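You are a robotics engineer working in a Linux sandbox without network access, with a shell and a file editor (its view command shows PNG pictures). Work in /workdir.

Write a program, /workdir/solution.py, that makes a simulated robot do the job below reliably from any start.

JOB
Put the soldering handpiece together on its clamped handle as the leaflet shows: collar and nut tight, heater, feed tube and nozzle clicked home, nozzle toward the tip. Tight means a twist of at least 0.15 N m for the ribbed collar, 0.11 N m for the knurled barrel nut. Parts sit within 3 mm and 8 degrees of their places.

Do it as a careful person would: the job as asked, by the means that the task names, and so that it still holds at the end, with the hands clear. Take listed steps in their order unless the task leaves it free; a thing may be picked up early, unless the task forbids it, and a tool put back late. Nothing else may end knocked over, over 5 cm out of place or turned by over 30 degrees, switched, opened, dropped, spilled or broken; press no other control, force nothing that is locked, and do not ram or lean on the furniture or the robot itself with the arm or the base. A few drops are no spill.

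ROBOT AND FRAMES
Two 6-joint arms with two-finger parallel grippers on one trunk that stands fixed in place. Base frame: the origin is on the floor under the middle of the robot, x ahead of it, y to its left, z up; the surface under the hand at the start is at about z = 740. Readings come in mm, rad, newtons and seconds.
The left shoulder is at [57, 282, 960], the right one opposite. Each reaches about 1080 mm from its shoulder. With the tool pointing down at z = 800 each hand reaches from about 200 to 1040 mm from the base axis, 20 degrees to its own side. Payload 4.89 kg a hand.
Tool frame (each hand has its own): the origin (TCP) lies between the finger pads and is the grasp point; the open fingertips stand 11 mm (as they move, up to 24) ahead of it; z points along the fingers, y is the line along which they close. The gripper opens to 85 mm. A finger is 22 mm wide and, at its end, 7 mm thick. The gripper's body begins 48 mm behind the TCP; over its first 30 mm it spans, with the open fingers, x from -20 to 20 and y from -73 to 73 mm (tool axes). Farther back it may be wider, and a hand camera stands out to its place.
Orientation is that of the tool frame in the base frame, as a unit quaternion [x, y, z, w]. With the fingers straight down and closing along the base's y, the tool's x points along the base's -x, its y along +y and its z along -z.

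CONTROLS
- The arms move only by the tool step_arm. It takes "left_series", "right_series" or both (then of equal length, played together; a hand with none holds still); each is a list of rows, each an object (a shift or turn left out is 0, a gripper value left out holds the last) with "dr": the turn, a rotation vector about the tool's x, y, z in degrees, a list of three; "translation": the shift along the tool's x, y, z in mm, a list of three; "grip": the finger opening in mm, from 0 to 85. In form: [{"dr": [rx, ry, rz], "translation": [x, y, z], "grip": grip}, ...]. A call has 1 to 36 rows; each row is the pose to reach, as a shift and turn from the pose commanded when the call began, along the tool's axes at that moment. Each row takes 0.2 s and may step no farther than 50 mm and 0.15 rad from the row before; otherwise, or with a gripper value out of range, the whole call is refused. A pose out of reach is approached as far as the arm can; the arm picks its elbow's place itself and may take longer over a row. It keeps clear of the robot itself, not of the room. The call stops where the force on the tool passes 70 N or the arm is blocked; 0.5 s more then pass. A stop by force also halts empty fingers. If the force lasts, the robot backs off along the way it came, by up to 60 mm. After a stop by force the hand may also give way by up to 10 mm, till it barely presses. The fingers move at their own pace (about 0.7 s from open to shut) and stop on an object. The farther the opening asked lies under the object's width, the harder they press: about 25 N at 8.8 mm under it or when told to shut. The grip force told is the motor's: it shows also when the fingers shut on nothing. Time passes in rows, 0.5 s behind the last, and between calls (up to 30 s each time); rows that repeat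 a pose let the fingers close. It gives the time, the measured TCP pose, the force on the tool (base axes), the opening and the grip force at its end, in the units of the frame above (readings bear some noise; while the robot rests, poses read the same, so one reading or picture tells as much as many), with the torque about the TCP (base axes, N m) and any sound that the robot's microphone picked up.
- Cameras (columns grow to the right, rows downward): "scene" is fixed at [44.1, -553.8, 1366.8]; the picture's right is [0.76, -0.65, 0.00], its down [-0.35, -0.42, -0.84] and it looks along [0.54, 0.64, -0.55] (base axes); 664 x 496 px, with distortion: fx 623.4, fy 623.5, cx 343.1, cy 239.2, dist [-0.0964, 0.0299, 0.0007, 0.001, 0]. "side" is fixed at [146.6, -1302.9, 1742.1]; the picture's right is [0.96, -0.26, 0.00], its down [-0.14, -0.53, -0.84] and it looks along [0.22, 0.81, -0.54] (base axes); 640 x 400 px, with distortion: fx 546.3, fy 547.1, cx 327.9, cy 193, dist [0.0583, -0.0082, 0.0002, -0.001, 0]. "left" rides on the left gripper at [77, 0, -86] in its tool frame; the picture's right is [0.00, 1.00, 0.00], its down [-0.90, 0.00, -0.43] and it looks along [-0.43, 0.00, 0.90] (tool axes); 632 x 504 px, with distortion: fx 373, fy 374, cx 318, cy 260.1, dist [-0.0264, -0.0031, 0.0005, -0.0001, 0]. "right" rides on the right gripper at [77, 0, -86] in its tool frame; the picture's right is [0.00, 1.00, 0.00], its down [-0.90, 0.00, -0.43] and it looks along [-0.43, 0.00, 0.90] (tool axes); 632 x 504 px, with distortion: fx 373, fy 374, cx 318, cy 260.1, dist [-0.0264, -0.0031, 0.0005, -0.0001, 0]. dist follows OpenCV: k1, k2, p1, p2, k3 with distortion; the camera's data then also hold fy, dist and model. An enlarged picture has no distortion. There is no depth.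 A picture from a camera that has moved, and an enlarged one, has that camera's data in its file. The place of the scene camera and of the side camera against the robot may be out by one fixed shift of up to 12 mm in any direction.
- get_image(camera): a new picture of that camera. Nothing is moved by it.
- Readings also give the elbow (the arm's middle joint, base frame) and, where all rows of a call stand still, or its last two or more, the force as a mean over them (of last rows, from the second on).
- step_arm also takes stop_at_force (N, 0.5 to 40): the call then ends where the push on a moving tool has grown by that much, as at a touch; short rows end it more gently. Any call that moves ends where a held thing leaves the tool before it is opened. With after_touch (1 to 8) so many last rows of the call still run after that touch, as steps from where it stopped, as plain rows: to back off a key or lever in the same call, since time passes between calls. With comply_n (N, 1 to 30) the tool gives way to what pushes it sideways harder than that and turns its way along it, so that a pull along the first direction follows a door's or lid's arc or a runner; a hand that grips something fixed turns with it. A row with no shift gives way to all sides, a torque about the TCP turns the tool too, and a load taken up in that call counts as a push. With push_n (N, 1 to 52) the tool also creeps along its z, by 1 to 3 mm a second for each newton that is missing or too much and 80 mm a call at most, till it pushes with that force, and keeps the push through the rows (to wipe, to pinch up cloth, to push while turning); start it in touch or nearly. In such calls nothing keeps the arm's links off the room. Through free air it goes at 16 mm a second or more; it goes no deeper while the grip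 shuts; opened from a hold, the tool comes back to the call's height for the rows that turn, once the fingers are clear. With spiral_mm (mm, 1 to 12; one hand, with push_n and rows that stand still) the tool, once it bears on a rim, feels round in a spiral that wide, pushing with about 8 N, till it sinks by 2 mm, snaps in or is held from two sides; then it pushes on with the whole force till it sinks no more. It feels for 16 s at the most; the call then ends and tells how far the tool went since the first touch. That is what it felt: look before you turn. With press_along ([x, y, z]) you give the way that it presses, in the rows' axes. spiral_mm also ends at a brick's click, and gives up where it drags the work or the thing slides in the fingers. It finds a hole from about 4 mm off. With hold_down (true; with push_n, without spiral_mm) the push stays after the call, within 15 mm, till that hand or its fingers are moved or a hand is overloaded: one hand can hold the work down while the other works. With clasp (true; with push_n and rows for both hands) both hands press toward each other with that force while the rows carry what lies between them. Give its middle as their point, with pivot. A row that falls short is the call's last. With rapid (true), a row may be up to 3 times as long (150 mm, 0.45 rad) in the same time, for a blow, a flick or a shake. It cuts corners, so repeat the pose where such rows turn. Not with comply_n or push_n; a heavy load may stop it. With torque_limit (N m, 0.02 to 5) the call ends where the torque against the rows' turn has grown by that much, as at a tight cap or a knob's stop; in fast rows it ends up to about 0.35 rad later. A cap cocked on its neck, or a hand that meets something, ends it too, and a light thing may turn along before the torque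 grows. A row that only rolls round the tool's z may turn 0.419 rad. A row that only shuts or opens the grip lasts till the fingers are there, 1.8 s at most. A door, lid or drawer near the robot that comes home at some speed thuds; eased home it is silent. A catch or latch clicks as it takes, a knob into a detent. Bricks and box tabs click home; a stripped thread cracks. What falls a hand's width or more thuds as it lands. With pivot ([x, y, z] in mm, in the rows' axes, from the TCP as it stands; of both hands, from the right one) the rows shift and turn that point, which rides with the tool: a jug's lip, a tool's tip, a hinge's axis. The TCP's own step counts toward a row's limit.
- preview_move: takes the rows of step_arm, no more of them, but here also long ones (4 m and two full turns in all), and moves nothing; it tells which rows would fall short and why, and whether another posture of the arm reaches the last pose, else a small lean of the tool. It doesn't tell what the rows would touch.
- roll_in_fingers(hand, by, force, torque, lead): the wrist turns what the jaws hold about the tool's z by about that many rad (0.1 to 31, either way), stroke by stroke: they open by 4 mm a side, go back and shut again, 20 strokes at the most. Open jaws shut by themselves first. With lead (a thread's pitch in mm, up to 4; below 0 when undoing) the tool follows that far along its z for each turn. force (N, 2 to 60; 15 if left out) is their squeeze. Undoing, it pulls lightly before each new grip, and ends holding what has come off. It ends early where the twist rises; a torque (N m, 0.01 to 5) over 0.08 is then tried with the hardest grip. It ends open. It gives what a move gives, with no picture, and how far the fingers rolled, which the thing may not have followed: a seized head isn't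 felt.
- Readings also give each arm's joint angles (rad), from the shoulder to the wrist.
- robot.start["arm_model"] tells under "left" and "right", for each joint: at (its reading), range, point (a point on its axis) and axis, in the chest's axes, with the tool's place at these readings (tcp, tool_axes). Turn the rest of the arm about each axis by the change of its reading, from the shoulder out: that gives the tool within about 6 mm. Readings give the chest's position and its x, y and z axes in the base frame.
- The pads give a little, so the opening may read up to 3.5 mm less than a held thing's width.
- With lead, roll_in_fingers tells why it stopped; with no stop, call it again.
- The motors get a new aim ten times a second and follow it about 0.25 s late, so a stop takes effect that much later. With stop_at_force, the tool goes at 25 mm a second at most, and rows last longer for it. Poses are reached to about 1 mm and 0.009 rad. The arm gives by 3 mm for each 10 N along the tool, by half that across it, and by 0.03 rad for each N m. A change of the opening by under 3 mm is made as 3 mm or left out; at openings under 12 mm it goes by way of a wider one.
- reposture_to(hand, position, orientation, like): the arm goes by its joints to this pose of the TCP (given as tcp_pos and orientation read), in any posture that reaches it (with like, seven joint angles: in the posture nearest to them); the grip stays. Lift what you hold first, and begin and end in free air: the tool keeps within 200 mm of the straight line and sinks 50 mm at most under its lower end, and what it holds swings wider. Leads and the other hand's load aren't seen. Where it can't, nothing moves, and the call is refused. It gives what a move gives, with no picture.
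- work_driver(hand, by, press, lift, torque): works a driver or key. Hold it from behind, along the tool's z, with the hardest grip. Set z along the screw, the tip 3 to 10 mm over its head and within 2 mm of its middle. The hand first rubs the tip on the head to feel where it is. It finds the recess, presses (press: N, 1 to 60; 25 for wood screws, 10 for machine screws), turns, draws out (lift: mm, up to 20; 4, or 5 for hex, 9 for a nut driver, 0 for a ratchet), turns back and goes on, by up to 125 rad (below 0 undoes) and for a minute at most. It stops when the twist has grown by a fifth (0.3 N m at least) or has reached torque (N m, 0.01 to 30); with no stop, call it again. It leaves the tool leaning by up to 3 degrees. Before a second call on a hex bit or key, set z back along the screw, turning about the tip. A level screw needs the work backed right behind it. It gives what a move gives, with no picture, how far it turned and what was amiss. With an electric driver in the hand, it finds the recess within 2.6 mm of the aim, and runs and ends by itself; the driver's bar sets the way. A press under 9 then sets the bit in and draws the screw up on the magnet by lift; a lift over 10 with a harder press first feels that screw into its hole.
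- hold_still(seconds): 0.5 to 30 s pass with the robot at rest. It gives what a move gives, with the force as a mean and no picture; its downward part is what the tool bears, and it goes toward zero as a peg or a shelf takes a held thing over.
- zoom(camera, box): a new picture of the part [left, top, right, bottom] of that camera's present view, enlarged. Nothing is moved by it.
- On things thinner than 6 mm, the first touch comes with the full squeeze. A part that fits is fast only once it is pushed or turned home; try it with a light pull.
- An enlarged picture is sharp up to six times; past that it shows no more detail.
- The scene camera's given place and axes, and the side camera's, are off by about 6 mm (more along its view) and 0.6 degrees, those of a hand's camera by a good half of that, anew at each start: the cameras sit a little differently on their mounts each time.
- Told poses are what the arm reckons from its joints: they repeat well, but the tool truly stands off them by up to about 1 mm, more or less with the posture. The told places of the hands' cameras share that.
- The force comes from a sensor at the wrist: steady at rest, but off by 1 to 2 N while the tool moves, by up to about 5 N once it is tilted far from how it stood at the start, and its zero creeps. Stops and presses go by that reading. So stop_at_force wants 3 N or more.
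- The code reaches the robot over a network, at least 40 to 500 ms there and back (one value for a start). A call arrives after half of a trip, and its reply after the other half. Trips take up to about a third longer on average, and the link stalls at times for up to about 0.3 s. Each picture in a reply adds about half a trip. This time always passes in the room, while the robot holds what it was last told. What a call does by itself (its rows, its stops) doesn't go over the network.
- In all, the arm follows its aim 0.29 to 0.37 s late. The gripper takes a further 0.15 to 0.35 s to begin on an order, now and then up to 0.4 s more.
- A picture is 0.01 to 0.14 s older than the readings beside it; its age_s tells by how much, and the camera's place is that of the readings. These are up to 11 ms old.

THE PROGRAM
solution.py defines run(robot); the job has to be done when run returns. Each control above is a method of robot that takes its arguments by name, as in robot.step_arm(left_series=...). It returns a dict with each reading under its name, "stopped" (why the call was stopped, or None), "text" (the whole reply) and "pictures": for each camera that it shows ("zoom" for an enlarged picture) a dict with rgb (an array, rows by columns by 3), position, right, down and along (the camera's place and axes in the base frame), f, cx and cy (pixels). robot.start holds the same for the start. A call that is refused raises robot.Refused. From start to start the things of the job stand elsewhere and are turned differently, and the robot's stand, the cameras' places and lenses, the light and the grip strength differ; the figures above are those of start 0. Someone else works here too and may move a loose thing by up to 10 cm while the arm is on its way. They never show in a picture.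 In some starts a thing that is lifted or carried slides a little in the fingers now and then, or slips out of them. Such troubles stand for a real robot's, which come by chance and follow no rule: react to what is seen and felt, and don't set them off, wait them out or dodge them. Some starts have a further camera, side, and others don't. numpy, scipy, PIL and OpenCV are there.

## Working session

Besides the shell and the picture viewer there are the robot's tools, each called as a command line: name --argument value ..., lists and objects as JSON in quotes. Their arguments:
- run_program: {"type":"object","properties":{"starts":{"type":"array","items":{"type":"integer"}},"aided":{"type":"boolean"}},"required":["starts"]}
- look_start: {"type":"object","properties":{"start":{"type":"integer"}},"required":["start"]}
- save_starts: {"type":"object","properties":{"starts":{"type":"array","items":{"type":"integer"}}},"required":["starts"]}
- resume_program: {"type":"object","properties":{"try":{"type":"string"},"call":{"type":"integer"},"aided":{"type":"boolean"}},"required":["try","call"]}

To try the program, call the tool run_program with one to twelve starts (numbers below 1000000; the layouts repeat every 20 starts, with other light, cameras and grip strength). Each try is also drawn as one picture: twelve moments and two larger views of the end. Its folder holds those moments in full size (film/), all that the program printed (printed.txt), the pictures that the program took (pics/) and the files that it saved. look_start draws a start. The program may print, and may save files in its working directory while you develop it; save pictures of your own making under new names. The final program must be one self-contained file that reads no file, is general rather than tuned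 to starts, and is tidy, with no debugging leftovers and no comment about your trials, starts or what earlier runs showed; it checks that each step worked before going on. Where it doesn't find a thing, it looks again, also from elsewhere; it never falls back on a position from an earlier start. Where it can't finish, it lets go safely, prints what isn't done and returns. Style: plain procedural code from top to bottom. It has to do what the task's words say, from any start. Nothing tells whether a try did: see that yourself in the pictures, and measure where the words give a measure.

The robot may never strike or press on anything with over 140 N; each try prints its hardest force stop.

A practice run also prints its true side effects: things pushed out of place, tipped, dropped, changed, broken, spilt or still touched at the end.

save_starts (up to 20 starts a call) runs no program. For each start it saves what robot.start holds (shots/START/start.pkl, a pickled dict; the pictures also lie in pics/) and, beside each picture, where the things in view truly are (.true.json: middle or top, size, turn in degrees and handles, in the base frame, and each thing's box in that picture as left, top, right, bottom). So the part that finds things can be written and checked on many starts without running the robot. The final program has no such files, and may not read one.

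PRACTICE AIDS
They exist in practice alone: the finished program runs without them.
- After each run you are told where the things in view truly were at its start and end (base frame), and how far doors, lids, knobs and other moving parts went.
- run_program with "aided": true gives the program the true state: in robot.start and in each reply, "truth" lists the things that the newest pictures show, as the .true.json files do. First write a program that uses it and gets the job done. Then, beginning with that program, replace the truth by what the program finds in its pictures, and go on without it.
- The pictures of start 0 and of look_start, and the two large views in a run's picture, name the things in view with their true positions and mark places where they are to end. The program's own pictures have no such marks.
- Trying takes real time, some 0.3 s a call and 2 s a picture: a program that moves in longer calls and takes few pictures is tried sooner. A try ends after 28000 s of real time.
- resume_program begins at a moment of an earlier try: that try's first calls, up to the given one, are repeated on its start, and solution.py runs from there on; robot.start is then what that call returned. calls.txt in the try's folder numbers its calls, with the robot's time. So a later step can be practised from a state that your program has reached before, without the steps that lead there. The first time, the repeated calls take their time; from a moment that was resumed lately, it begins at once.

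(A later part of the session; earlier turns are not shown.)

```bash
cd /workdir && ls && wc -l src/*.py
```

```text
__pycache__
build.py
dev.py
dev_shape.py
dm.py
lg.sh
lib0.py
log.sh
mkres.py
mos.py
pics
py
runs
shots
solution.py
src
start0
tmp
   10 src/00_head.py
   33 src/05_debug.py
  157 src/10_geometry.py
  102 src/20_parts.py
  220 src/30_vision.py
  207 src/40_motion.py
  209 src/50_planning.py
  150 src/60_finding.py
  235 src/65_survey.py
  277 src/70_handling.py
  168 src/90_main.py
 1768 total
```

```bash
cd /workdir && cat src/00_head.py src/05_debug.py src/10_geometry.py src/20_parts.py
```

```text
"""Assembles the soldering handpiece on its clamped handle."""
import functools
import itertools
import math

import cv2
import numpy as np
from scipy import fft
from scipy.optimize import least_squares
from scipy.spatial.transform import Rotation
import pickle, time, zlib  #D
np.set_printoptions(precision=2, suppress=True, linewidth=170)  #D
DBG = {'n': 0, 'calls': 0}  #D
def trace(control, arguments, reply):  #D
    DBG['calls'] += 1  #D
    if control in ('zoom', 'get_image'): return  #D
    extra = [l for l in reply['text'].split('\n') if not l.startswith(('left_', 'right_', 'chest', 'time_s')) and 'joints allow' not in l]  #D
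    a = {k: (len(v) if k.endswith('series') else v) for k, v in arguments.items()}  #D
    h = arguments.get('hand') or ('left' if 'left_series' in arguments else 'right')  #D
    if extra or len(a) > 1: print('   #%d t=%.0f' % (DBG['calls'], reply.get('time_s', 0)), control, a, reply.get(h + '_tcp_pos'), 'F', reply.get(h + '_contact_force'), 'w', reply.get(h + '_gripper_width'), '|', ' '.join(extra)[:500])  #D
def keep(view):  #D
    view['n'] = DBG['calls']  #D
    pickle.dump({k: v for k, v in view.items() if k in ('eye', 'tool', 'told', 'f', 'centre', 'hand')}, open('v%03d.pkl' % view['n'], 'wb'))  #D
def show(tag, view, items=()):  #D
    im = (255 * (view['rgb'][..., ::-1] / 255.) ** .7).astype(np.uint8).copy()  #D
    for k, (body, T, hid) in enumerate(items):  #D
        uv, _ = edge_pixels(view, outline(body, T, hid, 1.0), T)  #D
        for u in uv[in_picture(view, uv)]: cv2.circle(im, tuple(np.round(u * 16).astype(int)), 13, [(0, 0, 255), (255, 0, 255), (0, 255, 255), (255, 255, 0)][k % 4], -1, cv2.LINE_AA, 4)  #D
    cv2.imwrite('d%03d_%s.jpg' % (view['n'], tag), im)  #D
def show_sights(tag, sights, x):  #D
    for n in {s[0]['n'] for s in sights}:  #D
        mine = [s for s in sights if s[0]['n'] == n]  #D
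        show(tag, mine[0][0], [(b, p(x), h) for _, b, p, h in mine])  #D
def snap(tag):  #D
    open('s%03d_%s.pkl.z' % (DBG['calls'], tag), 'wb').write(zlib.compress(pickle.dumps({k: v for k, v in job.items() if k not in ('robot', 'read', 'views')} | {'read': {k: v for k, v in job['read'].items() if k != 'pictures'}})))  #D
    print('== snap', tag, 'call', DBG['calls'], 't', job['read']['time_s'], 'cpu %.0f' % time.process_time())  #D
import builtins  #D
def start_log():  #D
    log = open('log.txt', 'w')  #D
    def both(*a, **k):  #D
        builtins.print(*a, file=log, flush=True)  #D
        if str(a[0]).startswith(('Setback', 'Giving', 'Not done', 'The hand')): builtins.print('#%d' % DBG['calls'], *a)  #D
    globals()['print'] = both  #D


# ---------------------------------------------------------------- frames

def frame(p=(0, 0, 0), R=None):
    T = np.eye(4)
    T[:3, 3] = p
    if R is not None:
        T[:3, :3] = R
    return T


def shift(x=0.0, y=0.0, z=0.0):
    return frame((x, y, z))


def turn(axis, degrees):
    return frame(R=Rotation.from_euler(axis, degrees, degrees=True).as_matrix())


def nudge(x):
    """A small motion: a shift in mm and a rotation vector in degrees."""
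    return frame(x[:3], Rotation.from_rotvec(np.radians(x[3:6])).as_matrix())


def inv(T):
    return frame(-T[:3, :3].T @ T[:3, 3], T[:3, :3].T)


def apply(T, points):
    return np.asarray(points, float) @ T[:3, :3].T + T[:3, 3]


def rotvec(T):
    return np.degrees(Rotation.from_matrix(T[:3, :3]).as_rotvec())


def heading(v):
    return math.degrees(math.atan2(v[1], v[0]))


def wrap(degrees):
    return (degrees + 180.0) % 360.0 - 180.0


def lean(T):
    """Angle between a frame's z axis and the vertical."""
    return math.degrees(math.acos(np.clip(T[2, 2], -1, 1)))


# ---------------------------------------------------------------- solids

def block(xs, ys, zs, at=None, drawn=True):
    return {'span': np.sort(np.array([xs, ys, zs], float)).T, 'drawn': drawn,
            'at': np.eye(4) if at is None else at}


def lathe(profile, at=None, drawn=True):
    """A turned solid from its closed (radius, height) profile."""
    profile = np.array(profile, float)
    radius, top, low = *profile.max(0), profile[:, 1].min()
    grid = np.zeros((int((top - low + 2) * 10), int((radius + 1) * 10)), np.uint8)
    cv2.fillPoly(grid, [np.round((profile - (0, low - 1)) * 10).astype(np.int32)], 1)
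    grid = cv2.erode(grid, np.ones((3, 3), np.uint8), borderType=cv2.BORDER_REPLICATE)
    return dict(block((-radius, radius), (-radius, radius), (low, top), at, drawn), profile=profile, grid=grid > 0)


def surface(body, gap):
    """Points all over a body's faces."""
    pieces = []
    for solid in body:
        if 'profile' in solid:
            ring = np.vstack([np.linspace(a, b, int(np.linalg.norm(b - a) / gap) + 2)
                              for a, b in zip(solid['profile'], np.roll(solid['profile'], -1, axis=0))])
            a = np.linspace(0, 2 * np.pi, int(2 * np.pi * ring[:, 0].max() / gap) + 4, endpoint=False)
            points = np.stack(np.broadcast_arrays(ring[:, :1] * np.cos(a), ring[:, :1] * np.sin(a), ring[:, 1:]), -1)
        else:
            ticks = [np.linspace(lo, hi, int((hi - lo) / gap) + 2) for lo, hi in solid['span'].T]
            points = np.vstack([np.stack(np.meshgrid(*ticks[:k], solid['span'][:, k], *ticks[k + 1:]), -1).reshape(-1, 3)
                                for k in range(3)])
        pieces.append(apply(solid['at'], points.reshape(-1, 3)))
    return np.vstack(pieces)


def hides(solid, points, eye):
    """Which of the points the solid covers as seen from eye."""
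    M = inv(solid['at'])
    p = apply(M, points)
    way = apply(M, eye) - p
    way = way / np.linalg.norm(way, axis=1, keepdims=True) + 1e-9
    a, b = (solid['span'][0] + 0.1 - p) / way, (solid['span'][1] - 0.1 - p) / way
    near, far = np.maximum(np.minimum(a, b).max(1), 0.3), np.maximum(a, b).min(1)
    hit = near < far
    if 'grid' in solid and hit.any():
        t = near[hit, None] + (far - near)[hit, None] * np.linspace(0, 1, 48) ** 1.5
        q = p[hit, None] + t[..., None] * way[hit, None]
        r = np.minimum(np.round(np.hypot(q[..., 0], q[..., 1]) * 10), solid['grid'].shape[1] - 1).astype(int)
        z = np.round((q[..., 2] - solid['span'][0, 2] + 1) * 10).astype(int)
        hit[hit] = solid['grid'][z, r].any(1)
    return hit


def segment(a, b, gap):
    a, b = np.array(a, float), np.array(b, float)
    length = np.linalg.norm(b - a)
    n = max(1, int(length / gap))
    t = (np.arange(n)[:, None] + 0.5) / n
    return np.hstack([a + t * (b - a), np.tile((b - a) / length, (n, 1))])


def solid_edges(solid, eye, gap):
    """Points with tangents along a solid's creases and its contour as seen from eye."""
    pieces = []
    if 'profile' not in solid:
        lo, hi = solid['span']
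        for k in range(3):
            for u, v in itertools.product((lo, hi), repeat=2):
                a = np.zeros(3)
                a[k], a[k - 1], a[k - 2] = lo[k], u[k - 1], v[k - 2]
                b = a.copy()
                b[k] = hi[k]
                pieces.append(segment(a, b, gap))
    else:
        e = apply(inv(solid['at']), eye)
        far, bearing = max(math.hypot(e[0], e[1]), 1e-6), math.atan2(e[1], e[0])
        profile = solid['profile']
        for (r0, z0), (r1, z1) in zip(profile, np.roll(profile, -1, axis=0)):
            if r0 > 0.4:
                a = np.linspace(0, 2 * np.pi, max(12, int(2 * np.pi * r0 / gap)), endpoint=False)
                pieces.append(np.stack([r0 * np.cos(a), r0 * np.sin(a), z0 + 0 * a,
                                        -np.sin(a), np.cos(a), 0 * a], 1))
            if z1 - z0 > 0.9 and r0 + r1 > 0:
                c = (r0 + (r1 - r0) / (z1 - z0) * (e[2] - z0)) / far
                for a in ((bearing - math.acos(c), bearing + math.acos(c)) if abs(c) < 1 else ()):
                    pieces.append(segment((r0 * math.cos(a), r0 * math.sin(a), z0),
                                          (r1 * math.cos(a), r1 * math.sin(a), z1), gap))
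    e = np.vstack(pieces)
    return np.hstack([apply(solid['at'], e[:, :3]), e[:, 3:] @ solid['at'][:3, :3].T])


def outline(body, T, hiders=(), gap=0.8):
    """The visible edges of a body; T and the hiders' frames lead into the camera's frame."""
    e = np.vstack([solid_edges(s, inv(T)[:3, 3], gap) for s in body if s['drawn']])
    for other, U in [(body, T)] + list(hiders):
        for solid in other:
            e = e[~hides(solid, apply(inv(U) @ T, e[:, :3]), inv(U)[:3, 3])]
    return e


def contour(body, T, hiders=(), gap=0.8):
    """The visible edges along a body's silhouette, with every fourth of the others."""
    edges, eye = outline(body, T, hiders, gap), inv(T)[:3, 3]
    way = (edges[:, :3] - eye) / np.linalg.norm(edges[:, :3] - eye, axis=1, keepdims=True)
    aside = np.cross(way, edges[:, 3:])
    aside *= 0.4 / (np.linalg.norm(aside, axis=1, keepdims=True) + 1e-9)
    covered = [np.any([hides(solid, edges[:, :3] + 100 * way + s * aside, eye) for solid in body], axis=0) for s in (-1, 1)]
    return edges[~np.all(covered, axis=0) | (np.arange(len(edges)) % 4 == 0)]


# ---------------------------------------------------------------- the kit
# Parts have their origin at the middle of their lower end, z up as they sit on the handle.
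# The handle's origin is on the table, with the lugs toward -y.

SHOULDER, NECK_TOP, EYE, PLATE = 112.0, 130.0, 28.0, 8.0
# A part that clicks begins to resist less than this far over its seat.
SNAP_REACH = 5.7

HANDLE = ([lathe([(0, 91), (10, 91), (17, 106), (17, SHOULDER), (7.6, SHOULDER), (7.6, NECK_TOP), (6, NECK_TOP),
                  (5.2, 129), (5.2, 116), (0, 116)]),
           lathe([(0, PLATE), (12, PLATE), (12, 91), (0, 91)], drawn=False)]
          + [block((5 * s, 8 * s), (-14.8, -11.8), (SHOULDER, 117)) for s in (-1, 1)])
CLAMP = ([block((-39, 39), (-54, 54), (0, PLATE))]
         + [block((11 * s, 25.5 * s), (-25.5, 25.5), (PLATE, 47), drawn=False) for s in (-1, 1)]
         + [block((-31, 28), (-22, 22), (20, 36), drawn=False)]
         + [lathe([(0, PLATE), (3, PLATE), (3, 9.5), (0, 10)], shift(x, y)) for x in (-30, 30) for y in (-45, 45)])

BODIES = {
    'heater': [lathe([(0, 0), (4.5, 0), (5, 0.5), (5, 19.5), (4.5, 20), (2.5, 20), (2.5, 77.5), (2, 78), (0, 78)])],
    'bracket': [lathe([(8.3, 0.6), (8.9, 0), (11.1, 0), (11.5, 0.4), (11.5, 7.4), (11.1, 7.8), (8.3, 7.8)]),
                lathe([(2.7, 0), (6.5, 0), (6.5, 7.4), (6.1, 7.8), (3.5, 7.8), (2.7, 7)], shift(EYE)),
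                block((10.4, 23), (-4.6, 4.6), (0, 7.8))],
    'collar': [lathe([(8.3, 1), (9.3, 0), (11.8, 0), (12.3, 0.5), (12.3, 17.8), (11.8, 18), (11.6, 20), (10.9, 20.6),
                      (7.8, 20.6), (7.8, 31.2), (3, 31.2), (3, 22), (5.5, 22), (5.5, 12), (8.3, 12)])],
    'spacer': [lathe([(2.8, 0.7), (3.5, 0), (4.07, 0), (4.5, 0.5), (4.5, 14.5), (4.07, 15), (2.8, 15)])],
    'tip': [lathe([(2.7, 0), (4.5, 0), (4.5, 31.4), (3.1, 32), (3.1, 41.6), (0.6, 56.5), (0, 56.5), (0, 31), (2.7, 31)])],
    'barrel': [lathe([(4.8, 0), (7.6, 0), (7.6, 1.25), (6.35, 1.25), (6.35, 49), (5.76, 49.5), (3.5, 49.5),
                      (3.5, 46.5), (4.8, 46.5)])],
    'nut': [lathe([(8.3, 0), (11.4, 0), (11.4, 14.4), (11.06, 14.8), (6.7, 14.8), (6.7, 9.6), (8.3, 9.6)])],
    'tube': [lathe([(0, 0), (2.4, 0), (2.4, 8), (5.1, 8), (5.1, 21.3), (4.6, 21.8), (2.4, 21.8), (2.4, 41.7), (5.1, 41.7),
                    (5.1, 55.1), (4.6, 55.6), (1.8, 55.6), (1.8, 62.6), (1, 63.6), (0, 63.6)])],
    'nozzle': [lathe([(2, 0), (5.1, 0), (5.1, 13.1), (4.6, 13.6), (1.58, 13.6), (1.58, 28), (0, 28), (0, 8), (2, 8)]),
               lathe([(0, 2), (1.58, 2), (1.58, 27), (0, 27)], shift(z=29.5) @ turn('y', 50.8))],
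}

# seat: the part's place on the handle; hold: the stretch that the fingers may take, and its width;
# mouths: what it passes on its way down, where, and how closely in line; thread: how far over its seat it
# comes to rest before it is screwed down; rests: how it may stand or lie when loose, as (tilt, spin).
OVER_HEATER = ('heater', (0, 0, 78), 0.4)
STANDS, LIES, ON_ITS_HEAD = (0, 0), (90, 0), (180, 0)
PARTS = {
    'heater': dict(seat=shift(z=116), hold=(22, 46, 5), mouths=[('handle', (0, 0, NECK_TOP), 0.4)], clicks=True,
                   rests=[STANDS, (91.5, 0)]),
    'bracket': dict(seat=shift(z=SHOULDER) @ turn('z', -90), hold=(0, 7.6, 23), keyed=True,
                    mouths=[('heater', (0, 0, 78), 1.5), ('handle', (0, 0, NECK_TOP), 0.4)],
                    rests=[STANDS, ON_ITS_HEAD, (90, 80), (90, -80)]),
    'collar': dict(seat=shift(z=120), hold=(0.5, 17.5, 24.8), mouths=[OVER_HEATER], twist=0.15, thread=4.7, brass=False,
                   rests=[(110, 0), STANDS, LIES, ON_ITS_HEAD]),
    'spacer': dict(seat=shift(z=151.5), hold=(6, 14.5, 9), mouths=[OVER_HEATER], brass=True,
                   rests=[STANDS, LIES, ON_ITS_HEAD]),
    'tip': dict(seat=shift(z=166.6), hold=(16, 31, 9), mouths=[OVER_HEATER], rests=[STANDS, LIES]),
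    'barrel': dict(seat=shift(z=151.5), hold=(22, 44, 12.7), mouths=[('tip', (0, 0, 56.5), 0.4)],
                   rests=[STANDS, (91.5, 0), ON_ITS_HEAD]),
    'nut': dict(seat=shift(z=144), hold=(3, 14.4, 23), twist=0.11, thread=4.0, brass=True,
                mouths=[('tip', (0, 0, 56.5), 1.5), ('barrel', (0, 0, 49.5), 0.4)], rests=[STANDS, LIES, ON_ITS_HEAD]),
    'tube': dict(seat=shift(0, -EYE, SHOULDER), hold=(42, 55, 10.2), mouths=[('bracket', (EYE, 0, 7.8), 0.4)],
                 clicks=True, rests=[STANDS, LIES]),
    'nozzle': dict(seat=shift(0, -EYE, 168) @ turn('z', 90), hold=(6, 13, 10.2), mouths=[('tube', (0, 0, 63.6), 0.4)],
                   clicks=True, keyed=True, rests=[STANDS, (90, 80), (90, -80), (120, 120), (120, -120), (130, 180)]),
}
BODIES['handle'] = HANDLE


# ---------------------------------------------------------------- the gripper

DOWN = turn('y', 180)
PALM = -48.0
# The gripper goes the last stretch to a grasp, and the first from it, along its fingers.
STANDOFF = 25.0


def fingertip(opening):
    """How far the fingertips stand ahead of the TCP."""
    return math.sqrt(57.1 ** 2 - (opening / 2 - 4.9) ** 2) - 33.2


@functools.cache
def gripper(opening):
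    y, tip = opening / 2, fingertip(opening)
    body = []
    for s in (-1, 1):
        body += [block((-11, 11), (s * y, s * (y + 7.5)), (tip - 37.5, tip)),
                 block((-8, 8), (s * (y + 7), s * (y + 15)), (tip - 40, tip - 3)),
                 block((-20, 20), (s * (y + 1), s * (y + 32)), (-62, tip - 38))]
    return body + [block((-21, 21), (-max(66, y + 32), max(66, y + 32)), (-95, PALM)),
                   block((-40, 40), (-42, 42), (-150, -78)),
                   block((40, 100), (-20, 20), (-130, -72)),
                   block((-60, -40), (-28, 28), (-118, -82))]


def shroud(opening):
    """The fingers and the palm, a little enlarged so that they also hide the edges right beside their own."""
    return [dict(solid, span=solid['span'] + [[-0.8], [0.8]]) for solid in gripper(round(opening))[:7]]


@functools.cache
def gripper_skin(opening):
    body = gripper(opening)
    points = np.vstack([surface(body[0:2] + body[3:5], 2.5), surface(body[2:3] + body[5:], 5)])
    return np.vstack([points, points[::3] - (0, 0, STANDOFF)])
```

```bash
cd /workdir && cat src/30_vision.py src/40_motion.py
```

```text
# ---------------------------------------------------------------- pictures and edge fitting

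def tones(rgb):
    """A picture smoothed, with its dark parts raised."""
    return cv2.GaussianBlur(cv2.LUT(rgb, np.sqrt(np.arange(6, 262, dtype=np.float32)) * 16), (0, 0), 0.9)


def prepare(raw):
    """A reply's picture as a pinhole view with its told camera frame."""
    rgb = np.ascontiguousarray(raw['rgb'], dtype=np.uint8)
    f, centre = float(raw['f']), np.array([raw['cx'], raw['cy']], float)
    if raw.get('dist') is not None:
        K = np.array([[f, 0, centre[0]], [0, raw.get('fy', f), centre[1]], [0, 0, 1]])
        square = K.copy()
        square[1, 1] = f
        rgb = cv2.undistort(rgb, K, np.array(raw['dist'], float), None, square)
    axes = Rotation.from_matrix(np.array([raw['right'], raw['down'], raw['along']], float).T).as_matrix()
    return {'rgb': rgb, 'tone': tones(rgb), 'f': f, 'centre': centre, 'told': frame(raw['position'], axes)}


def excerpt(view, point, radius):
    """The part of a view that lies round a point."""
    q = apply(inv(view['eye']), point)
    left, top, right, bottom = np.maximum(0, [pixels(view, q) + s * radius * view['f'] / q[2] for s in (-1, 1)]).astype(int).ravel()
    rgb = view['rgb'][top:bottom, left:right]
    return dict({key: view[key] for key in ('f', 'eye', 'tool', 'fingers')},
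                rgb=rgb, tone=tones(rgb), centre=view['centre'] - (left, top))


def pixels(view, points):
    """Pixel places of points given in the camera's frame."""
    return view['centre'] + view['f'] * points[..., :2] / np.maximum(points[..., 2:], 1.0)


def edge_pixels(view, edges, T):
    a = pixels(view, apply(T, edges[:, :3]))
    t = pixels(view, apply(T, edges[:, :3] + 0.05 * edges[:, 3:])) - a
    t /= np.linalg.norm(t, axis=1, keepdims=True) + 1e-9
    return a, np.stack([-t[:, 1], t[:, 0]], 1)


def in_picture(view, uv, border=3):
    rows, cols = view['rgb'].shape[:2]
    return np.all((uv > border) & (uv < (cols - 1 - border, rows - 1 - border)), axis=-1)


def sample(image, uv):
    uv = np.asarray(uv, np.float32)
    if not uv.size:
        return np.zeros(uv.shape[:-1] + image.shape[2:], image.dtype)
    return cv2.remap(image, uv[..., 0], uv[..., 1], cv2.INTER_LINEAR, borderMode=cv2.BORDER_REPLICATE)


def edge_field(view, shrink=1):
    """Two maps that give, per pixel, how clear an edge is and which way it runs."""
    if ('field', shrink) not in view:
        tone = view['tone']
        if shrink > 1:
            rows, cols = (n // shrink * shrink for n in tone.shape[:2])
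            tone = cv2.resize(tone[:rows, :cols], (cols // shrink, rows // shrink), interpolation=cv2.INTER_AREA)
        gx, gy = (cv2.Sobel(tone, cv2.CV_32F, *d, scale=0.125) for d in ((1, 0), (0, 1)))
        xx, yy, xy = (gx * gx).sum(2), (gy * gy).sum(2), (gx * gy).sum(2)
        total = xx + yy + max(2.0, 6 * float(np.percentile(xx + yy, 40))) * shrink
        view['field', shrink] = np.dstack([(xx - yy) / total, 2 * xy / total])
    return view['field', shrink]


def doubled(normals):
    return np.stack([normals[:, 0] ** 2 - normals[:, 1] ** 2, 2 * normals[:, 0] * normals[:, 1]], 1)


def agreement(view, body, T, hiders=()):
    """How well the picture bears out a body's edges: about 0 for chance, 1 at best."""
    edges = contour(body, T, hiders)
    uv, normals = edge_pixels(view, edges, T)
    seen = in_picture(view, uv)
    if seen.sum() < 12:
        return 0.0
    return float((sample(edge_field(view), uv[None, seen])[0] * doubled(normals[seen])).sum() / max(seen.sum(), 40))


def slider(view, edges, T, reach, shrink=2, slack=0.0):
    """A function that gives the edges' agreement with the picture, give or take the slack, for a table of shifts in mm."""
    uv, normals = edge_pixels(view, edges, T)
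    seen = in_picture(view, uv, 0)
    if seen.sum() < 12:
        return lambda shifts: np.zeros(shifts.shape[:2])
    centre = apply(T, edges[seen, :3]).mean(0)
    scale = view['f'] / max(centre[2], 30) / shrink
    n = int(reach * scale) + 2
    cells = np.round((uv[seen] + 0.5) / shrink - 0.5).astype(int)
    lo = cells.min(0)
    cols, rows = (fft.next_fast_len(int(span) + 1 + 2 * n) for span in np.ptp(cells, axis=0))
    stencil = np.zeros((rows, cols, 2), np.float32)
    np.add.at(stencil, (cells[:, 1] - lo[1], cells[:, 0] - lo[0]), doubled(normals[seen]) / max(seen.sum(), 40))
    window = cv2.warpAffine(edge_field(view, shrink), np.float32([[1, 0, n - lo[0]], [0, 1, n - lo[1]]]), (cols, rows),
                            flags=cv2.INTER_NEAREST)
    window, stencil = (fft.fft2(pair.view(np.complex64)[..., 0]) for pair in (window, stencil))
    scores = cv2.dilate(fft.ifft2(window * stencil.conj()).real[:2 * n + 1, :2 * n + 1].copy(), disc(slack * scale))
    return lambda shifts: sample(scores, (pixels(view, centre + shifts) - pixels(view, centre)) / shrink + n)


def slide(view, body, T, reach, hiders=()):
    """Slides a body's outline over the picture, the less the better; gives the best score and frame."""
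    ticks = np.arange(-reach, reach + 0.1, 0.125 if reach < 8 else 0.25)
    shifts = np.dstack(np.meshgrid(ticks, ticks, 0))
    scores = slider(view, contour(body, T, hiders), T, reach)(shifts) - 0.08 * (shifts ** 2).sum(2) / reach ** 2
    return float(scores.max()), frame(shifts.reshape(-1, 3)[scores.argmax()]) @ T


@functools.lru_cache(4000)
def distant_edges(name, way):
    """A thing's edges as seen from far along a way in its own frame."""
    eye = np.array(way) * 450 / np.linalg.norm(way) + middle(name)
    if name == 'handle':
        return outline(HANDLE + CLAMP, frame(-eye), gap=1.8)
    return contour(BODIES[name], frame(-eye), gap=1.5)


def rough_edges(name, T):
    """Much the same as a thing's contour with T leading into the camera's frame, and quicker to get."""
    way = inv(T)[:3, 3] - middle(name)
    return distant_edges(name, tuple(np.round(8 * way / np.linalg.norm(way))))


def sweep(view, name, T, spots, shrink):
    """The agreement of a thing's edges with the picture for each of many nearby shifts of its frame T."""
    into, centre = inv(view['eye']), spots.mean(0)
    at = into @ frame(centre) @ T
    edges = rough_edges(name, at)
    q, steps = np.float32(apply(at, edges[:, :3])).T, np.float32((spots - centre) @ into[:3, :3].T).T
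    scale, origin = np.float32(view['f'] / shrink) / (q[2] + steps[2, :, None]), np.float32((view['centre'] + 0.5) / shrink - 0.5)
    field = cv2.remap(edge_field(view, shrink), (q[0] + steps[0, :, None]) * scale + origin[0],
                      (q[1] + steps[1, :, None]) * scale + origin[1], cv2.INTER_LINEAR)
    return field.reshape(len(spots), -1) @ np.float32(doubled(edge_pixels(view, edges, at)[1])).ravel() / len(edges)


def match_edges(view, edges, T, reach):
    """For each model point the nearest clear edge along its normal, with a weight."""
    uv, normals = edge_pixels(view, edges, T)
    seen = in_picture(view, uv, reach + 2)
    edges, uv, normals = edges[seen], uv[seen], normals[seen]
    if not len(edges):
        return edges, uv, normals, np.zeros(0)
    offsets = np.arange(-reach - 1, reach + 1.01, 0.5)
    line = uv[:, None] + offsets[None, :, None] * normals[:, None]
    along = normals[:, None, ::-1] * (1.5, -1.5)
    tone = sum(sample(view['tone'], line + k * along) for k in (-1, 0, 1)) / 3
    slope = np.linalg.norm(tone[:, 2:] - tone[:, :-2], axis=2)
    mid = slope[:, 1:-1]
    peak = (mid >= slope[:, :-2]) & (mid > slope[:, 2:])
    merit = peak * mid / (mid + 4.0) * np.exp(-0.5 * (offsets[2:-2] / (0.7 * reach)) ** 2)
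    k, i = merit.argmax(1), np.arange(len(edges))
    before, top, after = slope[i, k], slope[i, k + 1], slope[i, k + 2]
    found = offsets[2:-2][k] + 0.25 * (before - after) / np.minimum(before - 2 * top + after, -1e-6)
    good = merit[i, k] > 0
    return edges[good], (uv + found[:, None] * normals)[good], normals[good], (top ** 2 / (top ** 2 + 9.0))[good]


def hits(view, body, T, hiders):
    """How many more of a body's edge points lie right on an edge of the picture than would by chance."""
    model = outline(body, T, hiders, 0.4)
    edges, target, normals, weight = match_edges(view, model, T, 2)
    miss = ((pixels(view, apply(T, edges[:, :3])) - target) * normals).sum(1)
    return weight @ np.exp(-miss ** 2 / 2) - 0.4 * len(model)


def fit(sights, x, spread, prior=None, reaches=(6, 4, 2.5, 2)):
    """Fits the numbers x so that bodies' edges fall on the pictures' edges.

    A sight is (view, body, x -> the body's frame in the camera's, hiders); spread
    tells how far each number is expected to lie from its prior, by default where it begins."""
    x = np.array(x, float)
    first, spread = np.array(x if prior is None else prior), np.array(spread, float)
    for reach in reaches:
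        models = [outline(body, place(x), hiders) for _, body, place, hiders in sights]
        for _ in range(2):
            H, g = np.diag(1 / spread ** 2), (x - first) / spread ** 2
            for (view, _, place, _), model in zip(sights, models):
                T = place(x)
                edges, target, normals, weight = match_edges(view, model, T, reach)
                if len(edges) < 4:
                    continue
                uv = pixels(view, apply(T, edges[:, :3]))
                miss = ((uv - target) * normals).sum(1)
                J = np.stack([((pixels(view, apply(place(x + d), edges[:, :3])) - uv) * normals).sum(1) / 1e-3
                              for d in np.eye(len(x)) * 1e-3], 1)
                weight = weight / (1 + (miss / (0.35 * reach)) ** 2) / 4.0
                H += J.T @ (J * weight[:, None])
                g += J.T @ (miss * weight)
            x -= np.linalg.solve(H, g)
    return x


def likeliest(sights, guesses, reach):
    """Of several guesses at x, the one whose outlines can be slid onto the clearest edges."""
    return max(guesses, key=lambda x: sum(slide(view, body, place(np.array(x, float)), reach, hiders)[0]
                                          for view, body, place, hiders in sights))


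def locate(sights, x, spread, reach):
    """Slides each sight's body into place, then fits x to them all; gives x and each sight's agreement."""
    x, spread, marks = np.array(x, float), np.array(spread, float), []
    for view, body, place, hiders in sights:
        T = place(x)
        edges = outline(body, T, hiders)
        edges = edges[in_picture(view, pixels(view, apply(T, edges[:, :3])))]
        score, found = slide(view, body, T, reach, hiders)
        if len(edges) and score > 0.3:
            middle = edges[:, :3].mean(0)
            marks.append((place, middle, apply(found, middle)))

    def misses(y):
        seen = [(apply(place(y), middle), found) for place, middle, found in marks]
        return np.concatenate([(y - x) / spread] + [(p[:2] - q[:2] * p[2] / q[2]) / 0.3 for p, q in seen])

    y = fit(sights, least_squares(misses, x, loss='soft_l1', f_scale=3).x, spread, prior=x)
    return y, [agreement(view, body, place(y), hiders) for view, body, place, hiders in sights]


# ---------------------------------------------------------------- moving and looking

HANDS = ('left', 'right')
job = {}


class Trouble(Exception):
    """A step that did not work out."""


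def other(hand):
    return 'left' if hand == 'right' else 'right'


def act(control, **arguments):
    try:
        reply = getattr(job['robot'], control)(**arguments)
    except job['robot'].Refused as refusal:
        raise Trouble(f'the robot refused a call: {refusal}')
    if 'left_tcp_pos' in reply:
        job['read'] = reply
    trace(control, arguments, reply)  #D
    return reply


def tool(hand):
    return frame(job['read'][hand + '_tcp_pos'], Rotation.from_quat(job['read'][hand + '_orientation']).as_matrix())


def opening(hand):
    return job['read'][hand + '_gripper_width']


def stance(p, yaw, pitch=0.0):
    """A tool frame; its camera looks along yaw, and pitch lifts the fingers that way."""
    return frame(p) @ turn('z', yaw) @ turn('y', -pitch) @ DOWN


def take_stock(robot):
    """Notes each arm's measures and each hand camera's lens and mount."""
    job.update(robot=robot, read=robot.start, aim={}, arm={}, lens={}, mount={}, trim={}, table=740.0,
               things={}, loose=list(PARTS), clicked=set(), bumps=[], held=None)
    chest = frame(robot.start['chest position'], np.array(robot.start['chest axes']).T)
    for hand in HANDS:
        model, picture = robot.start['arm_model'][hand], robot.start['pictures'][hand]
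        point, across = apply(chest, model['point']), chest[:3, :3] @ model['axis'][1]
        flat = point - np.outer((point - point[0]) @ across, across)
        job['arm'][hand] = {'base': point[0], 'offset': (point[5] - point[0]) @ across,
                            'upper': np.linalg.norm(flat[3] - flat[1]), 'fore': np.linalg.norm(flat[4] - flat[3]),
                            'wrist': abs(np.subtract(model['point'][6], model['point'][5]) @ model['axis'][5]),
                            'hand': np.linalg.norm(np.subtract(model['tcp'], model['point'][5]))}
        job['aim'][hand] = tool(hand)
        job['mount'][hand] = inv(tool(hand)) @ prepare(picture)['told']
        job['trim'][hand] = np.eye(4)
        job['lens'][hand] = {'f': picture['f'], 'centre': np.array([picture['cx'], picture['cy']]),
                             'size': np.array(picture['rgb'].shape[1::-1])}


def arm_heading(hand, T):
    """The direction of the upright plane in which the arm lies when its tool is at T."""
    arm = job['arm'][hand]
    wrist = (apply(T, (0, 0, -arm['hand'])) - arm['base'])[:2]
    return heading(wrist) - math.degrees(math.asin(np.clip(arm['offset'] / np.linalg.norm(wrist), -1, 1)))


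def between(hand, A, B, pace):
    """Poses from A to B, turning the way that keeps the last joint within its range."""
    ends = []
    for T in (A, B):
        yaw, pitch, roll = Rotation.from_matrix((T @ DOWN)[:3, :3]).as_euler('ZYX', degrees=True)
        ahead = arm_heading(hand, T)
        ends.append(np.array([*T[:3, 3], ahead + wrap(yaw - ahead), pitch, roll]))
    way = ends[1] - ends[0]
    n = max(1, math.ceil(np.linalg.norm(way[:3]) / pace), math.ceil(np.linalg.norm(way[3:]) / 6.5))
    return [frame(e[:3], Rotation.from_euler('ZYX', e[3:], degrees=True).as_matrix()) @ DOWN
            for e in np.linspace(ends[0], ends[1], n + 1)[1:]]


def resume_aim(hand):
    """Takes up the arm's own pose as the one commanded, after a call that ended elsewhere."""
    now, aim = tool(hand), job['aim'][hand]
    job['aim'][hand] = frame(now[:3, 3], aim[:3, :3]) if np.linalg.norm(rotvec(inv(aim) @ now)) < 0.8 else now


def play(hand, poses, grip=None, **options):
    """Sends poses as rows; gives the last reply."""
    for k in range(0, len(poses), 36):
        steps = [inv(job['aim'][hand]) @ T for T in poses[k:k + 36]]
        rows = [{'translation': D[:3, 3].tolist(), 'dr': rotvec(D).tolist()} for D in steps]
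        if grip is not None:
            rows[0]['grip'] = float(np.clip(grip, 0, 85))
        reply = act('step_arm', **{hand + '_series': rows}, **options)
        job['aim'][hand] = poses[k:k + 36][-1]
        if reply['stopped']:
            resume_aim(hand)
        mind_held(reply)
        if reply['stopped']:
            break
    return reply


def mind_held(reply):
    """Notes a held part's click, and its loss."""
    if job['held']:
        name, hand, _ = job['held']
        if opening(hand) < PARTS[name]['hold'][2] - 3.6:
            job['held'] = None
            raise Trouble(f'the {name} slipped out of the fingers')
        if 'snap' in reply['text']:
            job['clicked'].add(name)


def move(hand, *targets, grip=None, pace=35.0, within=1.8):
    """Moves through free air by way of the targets and makes sure that the tool arrives within so many mm."""
    for _ in range(3):
        poses = [job['aim'][hand]]
        for T in targets:
            poses += between(hand, poses[-1], T, pace)
        reply = play(hand, poses[1:], grip)
        if reply['stopped']:
            raise Trouble(f'the {hand} arm was stopped: {reply["stopped"]}')
        miss = inv(targets[-1]) @ tool(hand)
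        distance = max(np.linalg.norm(miss[:3, 3]), 1.8 * np.linalg.norm(rotvec(miss)))
        if distance > 1.8:
            resume_aim(hand)
        if distance <= within:
            return
        targets = targets[-1:]
    raise Trouble(f'the {hand} arm does not reach its aim')


def at_height(T, z):
    return shift(z=z - T[2, 3]) @ T


def travel(hand, T, grip=None, below=0.0, within=1.8):
    """Goes to T over the top of everything; below is how far a held part hangs under the fingers."""
    now = job['aim'][hand]
    z = job['table'] + 275 + below
    move(hand, at_height(now, max(z, now[2, 3])), at_height(T, max(z, T[2, 3])), T, grip=grip, within=within)


def feel(hand, way, force, pace=2.0):
    """Shifts the tool by way till it meets that force; tells whether it did."""
    start, way = job['aim'][hand], np.array(way, float)
    if not play(hand, between(hand, start, frame(way) @ start, pace), stop_at_force=force)['stopped']:
        return False
    job['aim'][hand] = frame(way * ((tool(hand) - start)[:3, 3] @ way) / (way @ way)) @ start
    return True


def set_fingers(hand, width):
    play(hand, [job['aim'][hand]], grip=width)
    return opening(hand)


def park(hand):
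    side = 1 if hand == 'left' else -1
    T = stance((400, 330 * side, job['table'] + 350), 0)
    if np.linalg.norm(job['aim'][hand][:3, 3] - T[:3, 3]) > 10:
        travel(hand, T)


def camera(hand, T=None):
    return (tool(hand) if T is None else T) @ job['mount'][hand] @ job['trim'][hand]


def mounted(view, hand):
    """Adds to a hand camera's view where the camera and the fingers stand."""
    view.update(hand=hand, eye=view['told'] @ job['trim'][hand], tool=view['told'] @ inv(job['mount'][hand]),
                fingers=shroud(opening(hand)))
    keep(view)  #D
    return view


def look(hand, point=None, size=0.0):
    """A hand camera's view, or its part that is size mm high round a point."""
    if point is None:
        return mounted(prepare(act('get_image', camera=hand)['pictures'][hand]), hand)
    lens, q = job['lens'][hand], apply(inv(camera(hand)), point)
    half = lens['size'] / 2 * np.clip(size * lens['f'] / max(q[2], 1) / lens['size'][1], 1 / 7, 1)
    middle = np.clip(pixels(lens, q), half, lens['size'] - half)
    box = [*(middle - half).tolist(), *(middle + half).tolist()]
    return mounted(prepare(act('zoom', camera=hand, box=box)['pictures']['zoom']), hand)


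def panorama(hand, n=3):
    """A hand camera's whole view, sharpened piece by piece with enlarged pictures."""
    whole, size = act('get_image', camera=hand)['pictures'][hand], job['lens'][hand]['size']
    canvas = cv2.resize(prepare(whole)['rgb'], None, fx=n, fy=n)
    f, cx, cy = n * whole['f'], n * whole['cx'] + (n - 1) / 2, n * whole['cy'] + (n - 1) / 2
    for corner in itertools.product(np.linspace(0, 1 - 1.04 / n, n), repeat=2):
        box = [*(size * corner).tolist(), *(size * np.add(corner, 1.04 / n) - 0.01).tolist()]
        piece = act('zoom', camera=hand, box=box)['pictures']['zoom']
        k = f / piece['f']
        laid = cv2.warpAffine(cv2.cvtColor(np.uint8(piece['rgb']), cv2.COLOR_RGB2RGBA),
                              np.array([[k, 0, cx - k * piece['cx']], [0, k, cy - k * piece['cy']]]), canvas.shape[1::-1])
        inside = laid[..., 3] == 255
        new = laid[inside][:, :3]
        gain = np.median((canvas[inside][::7] + 1.0) / (new[::7] + 1.0), axis=0)
        canvas[inside] = np.minimum(new * gain + 0.5, 255)
    view = mounted(prepare(dict(whole, rgb=canvas, f=f, cx=cx, cy=cy, dist=None)), hand)
    edge_field(view, n)
    del view['tone']
    return view
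```

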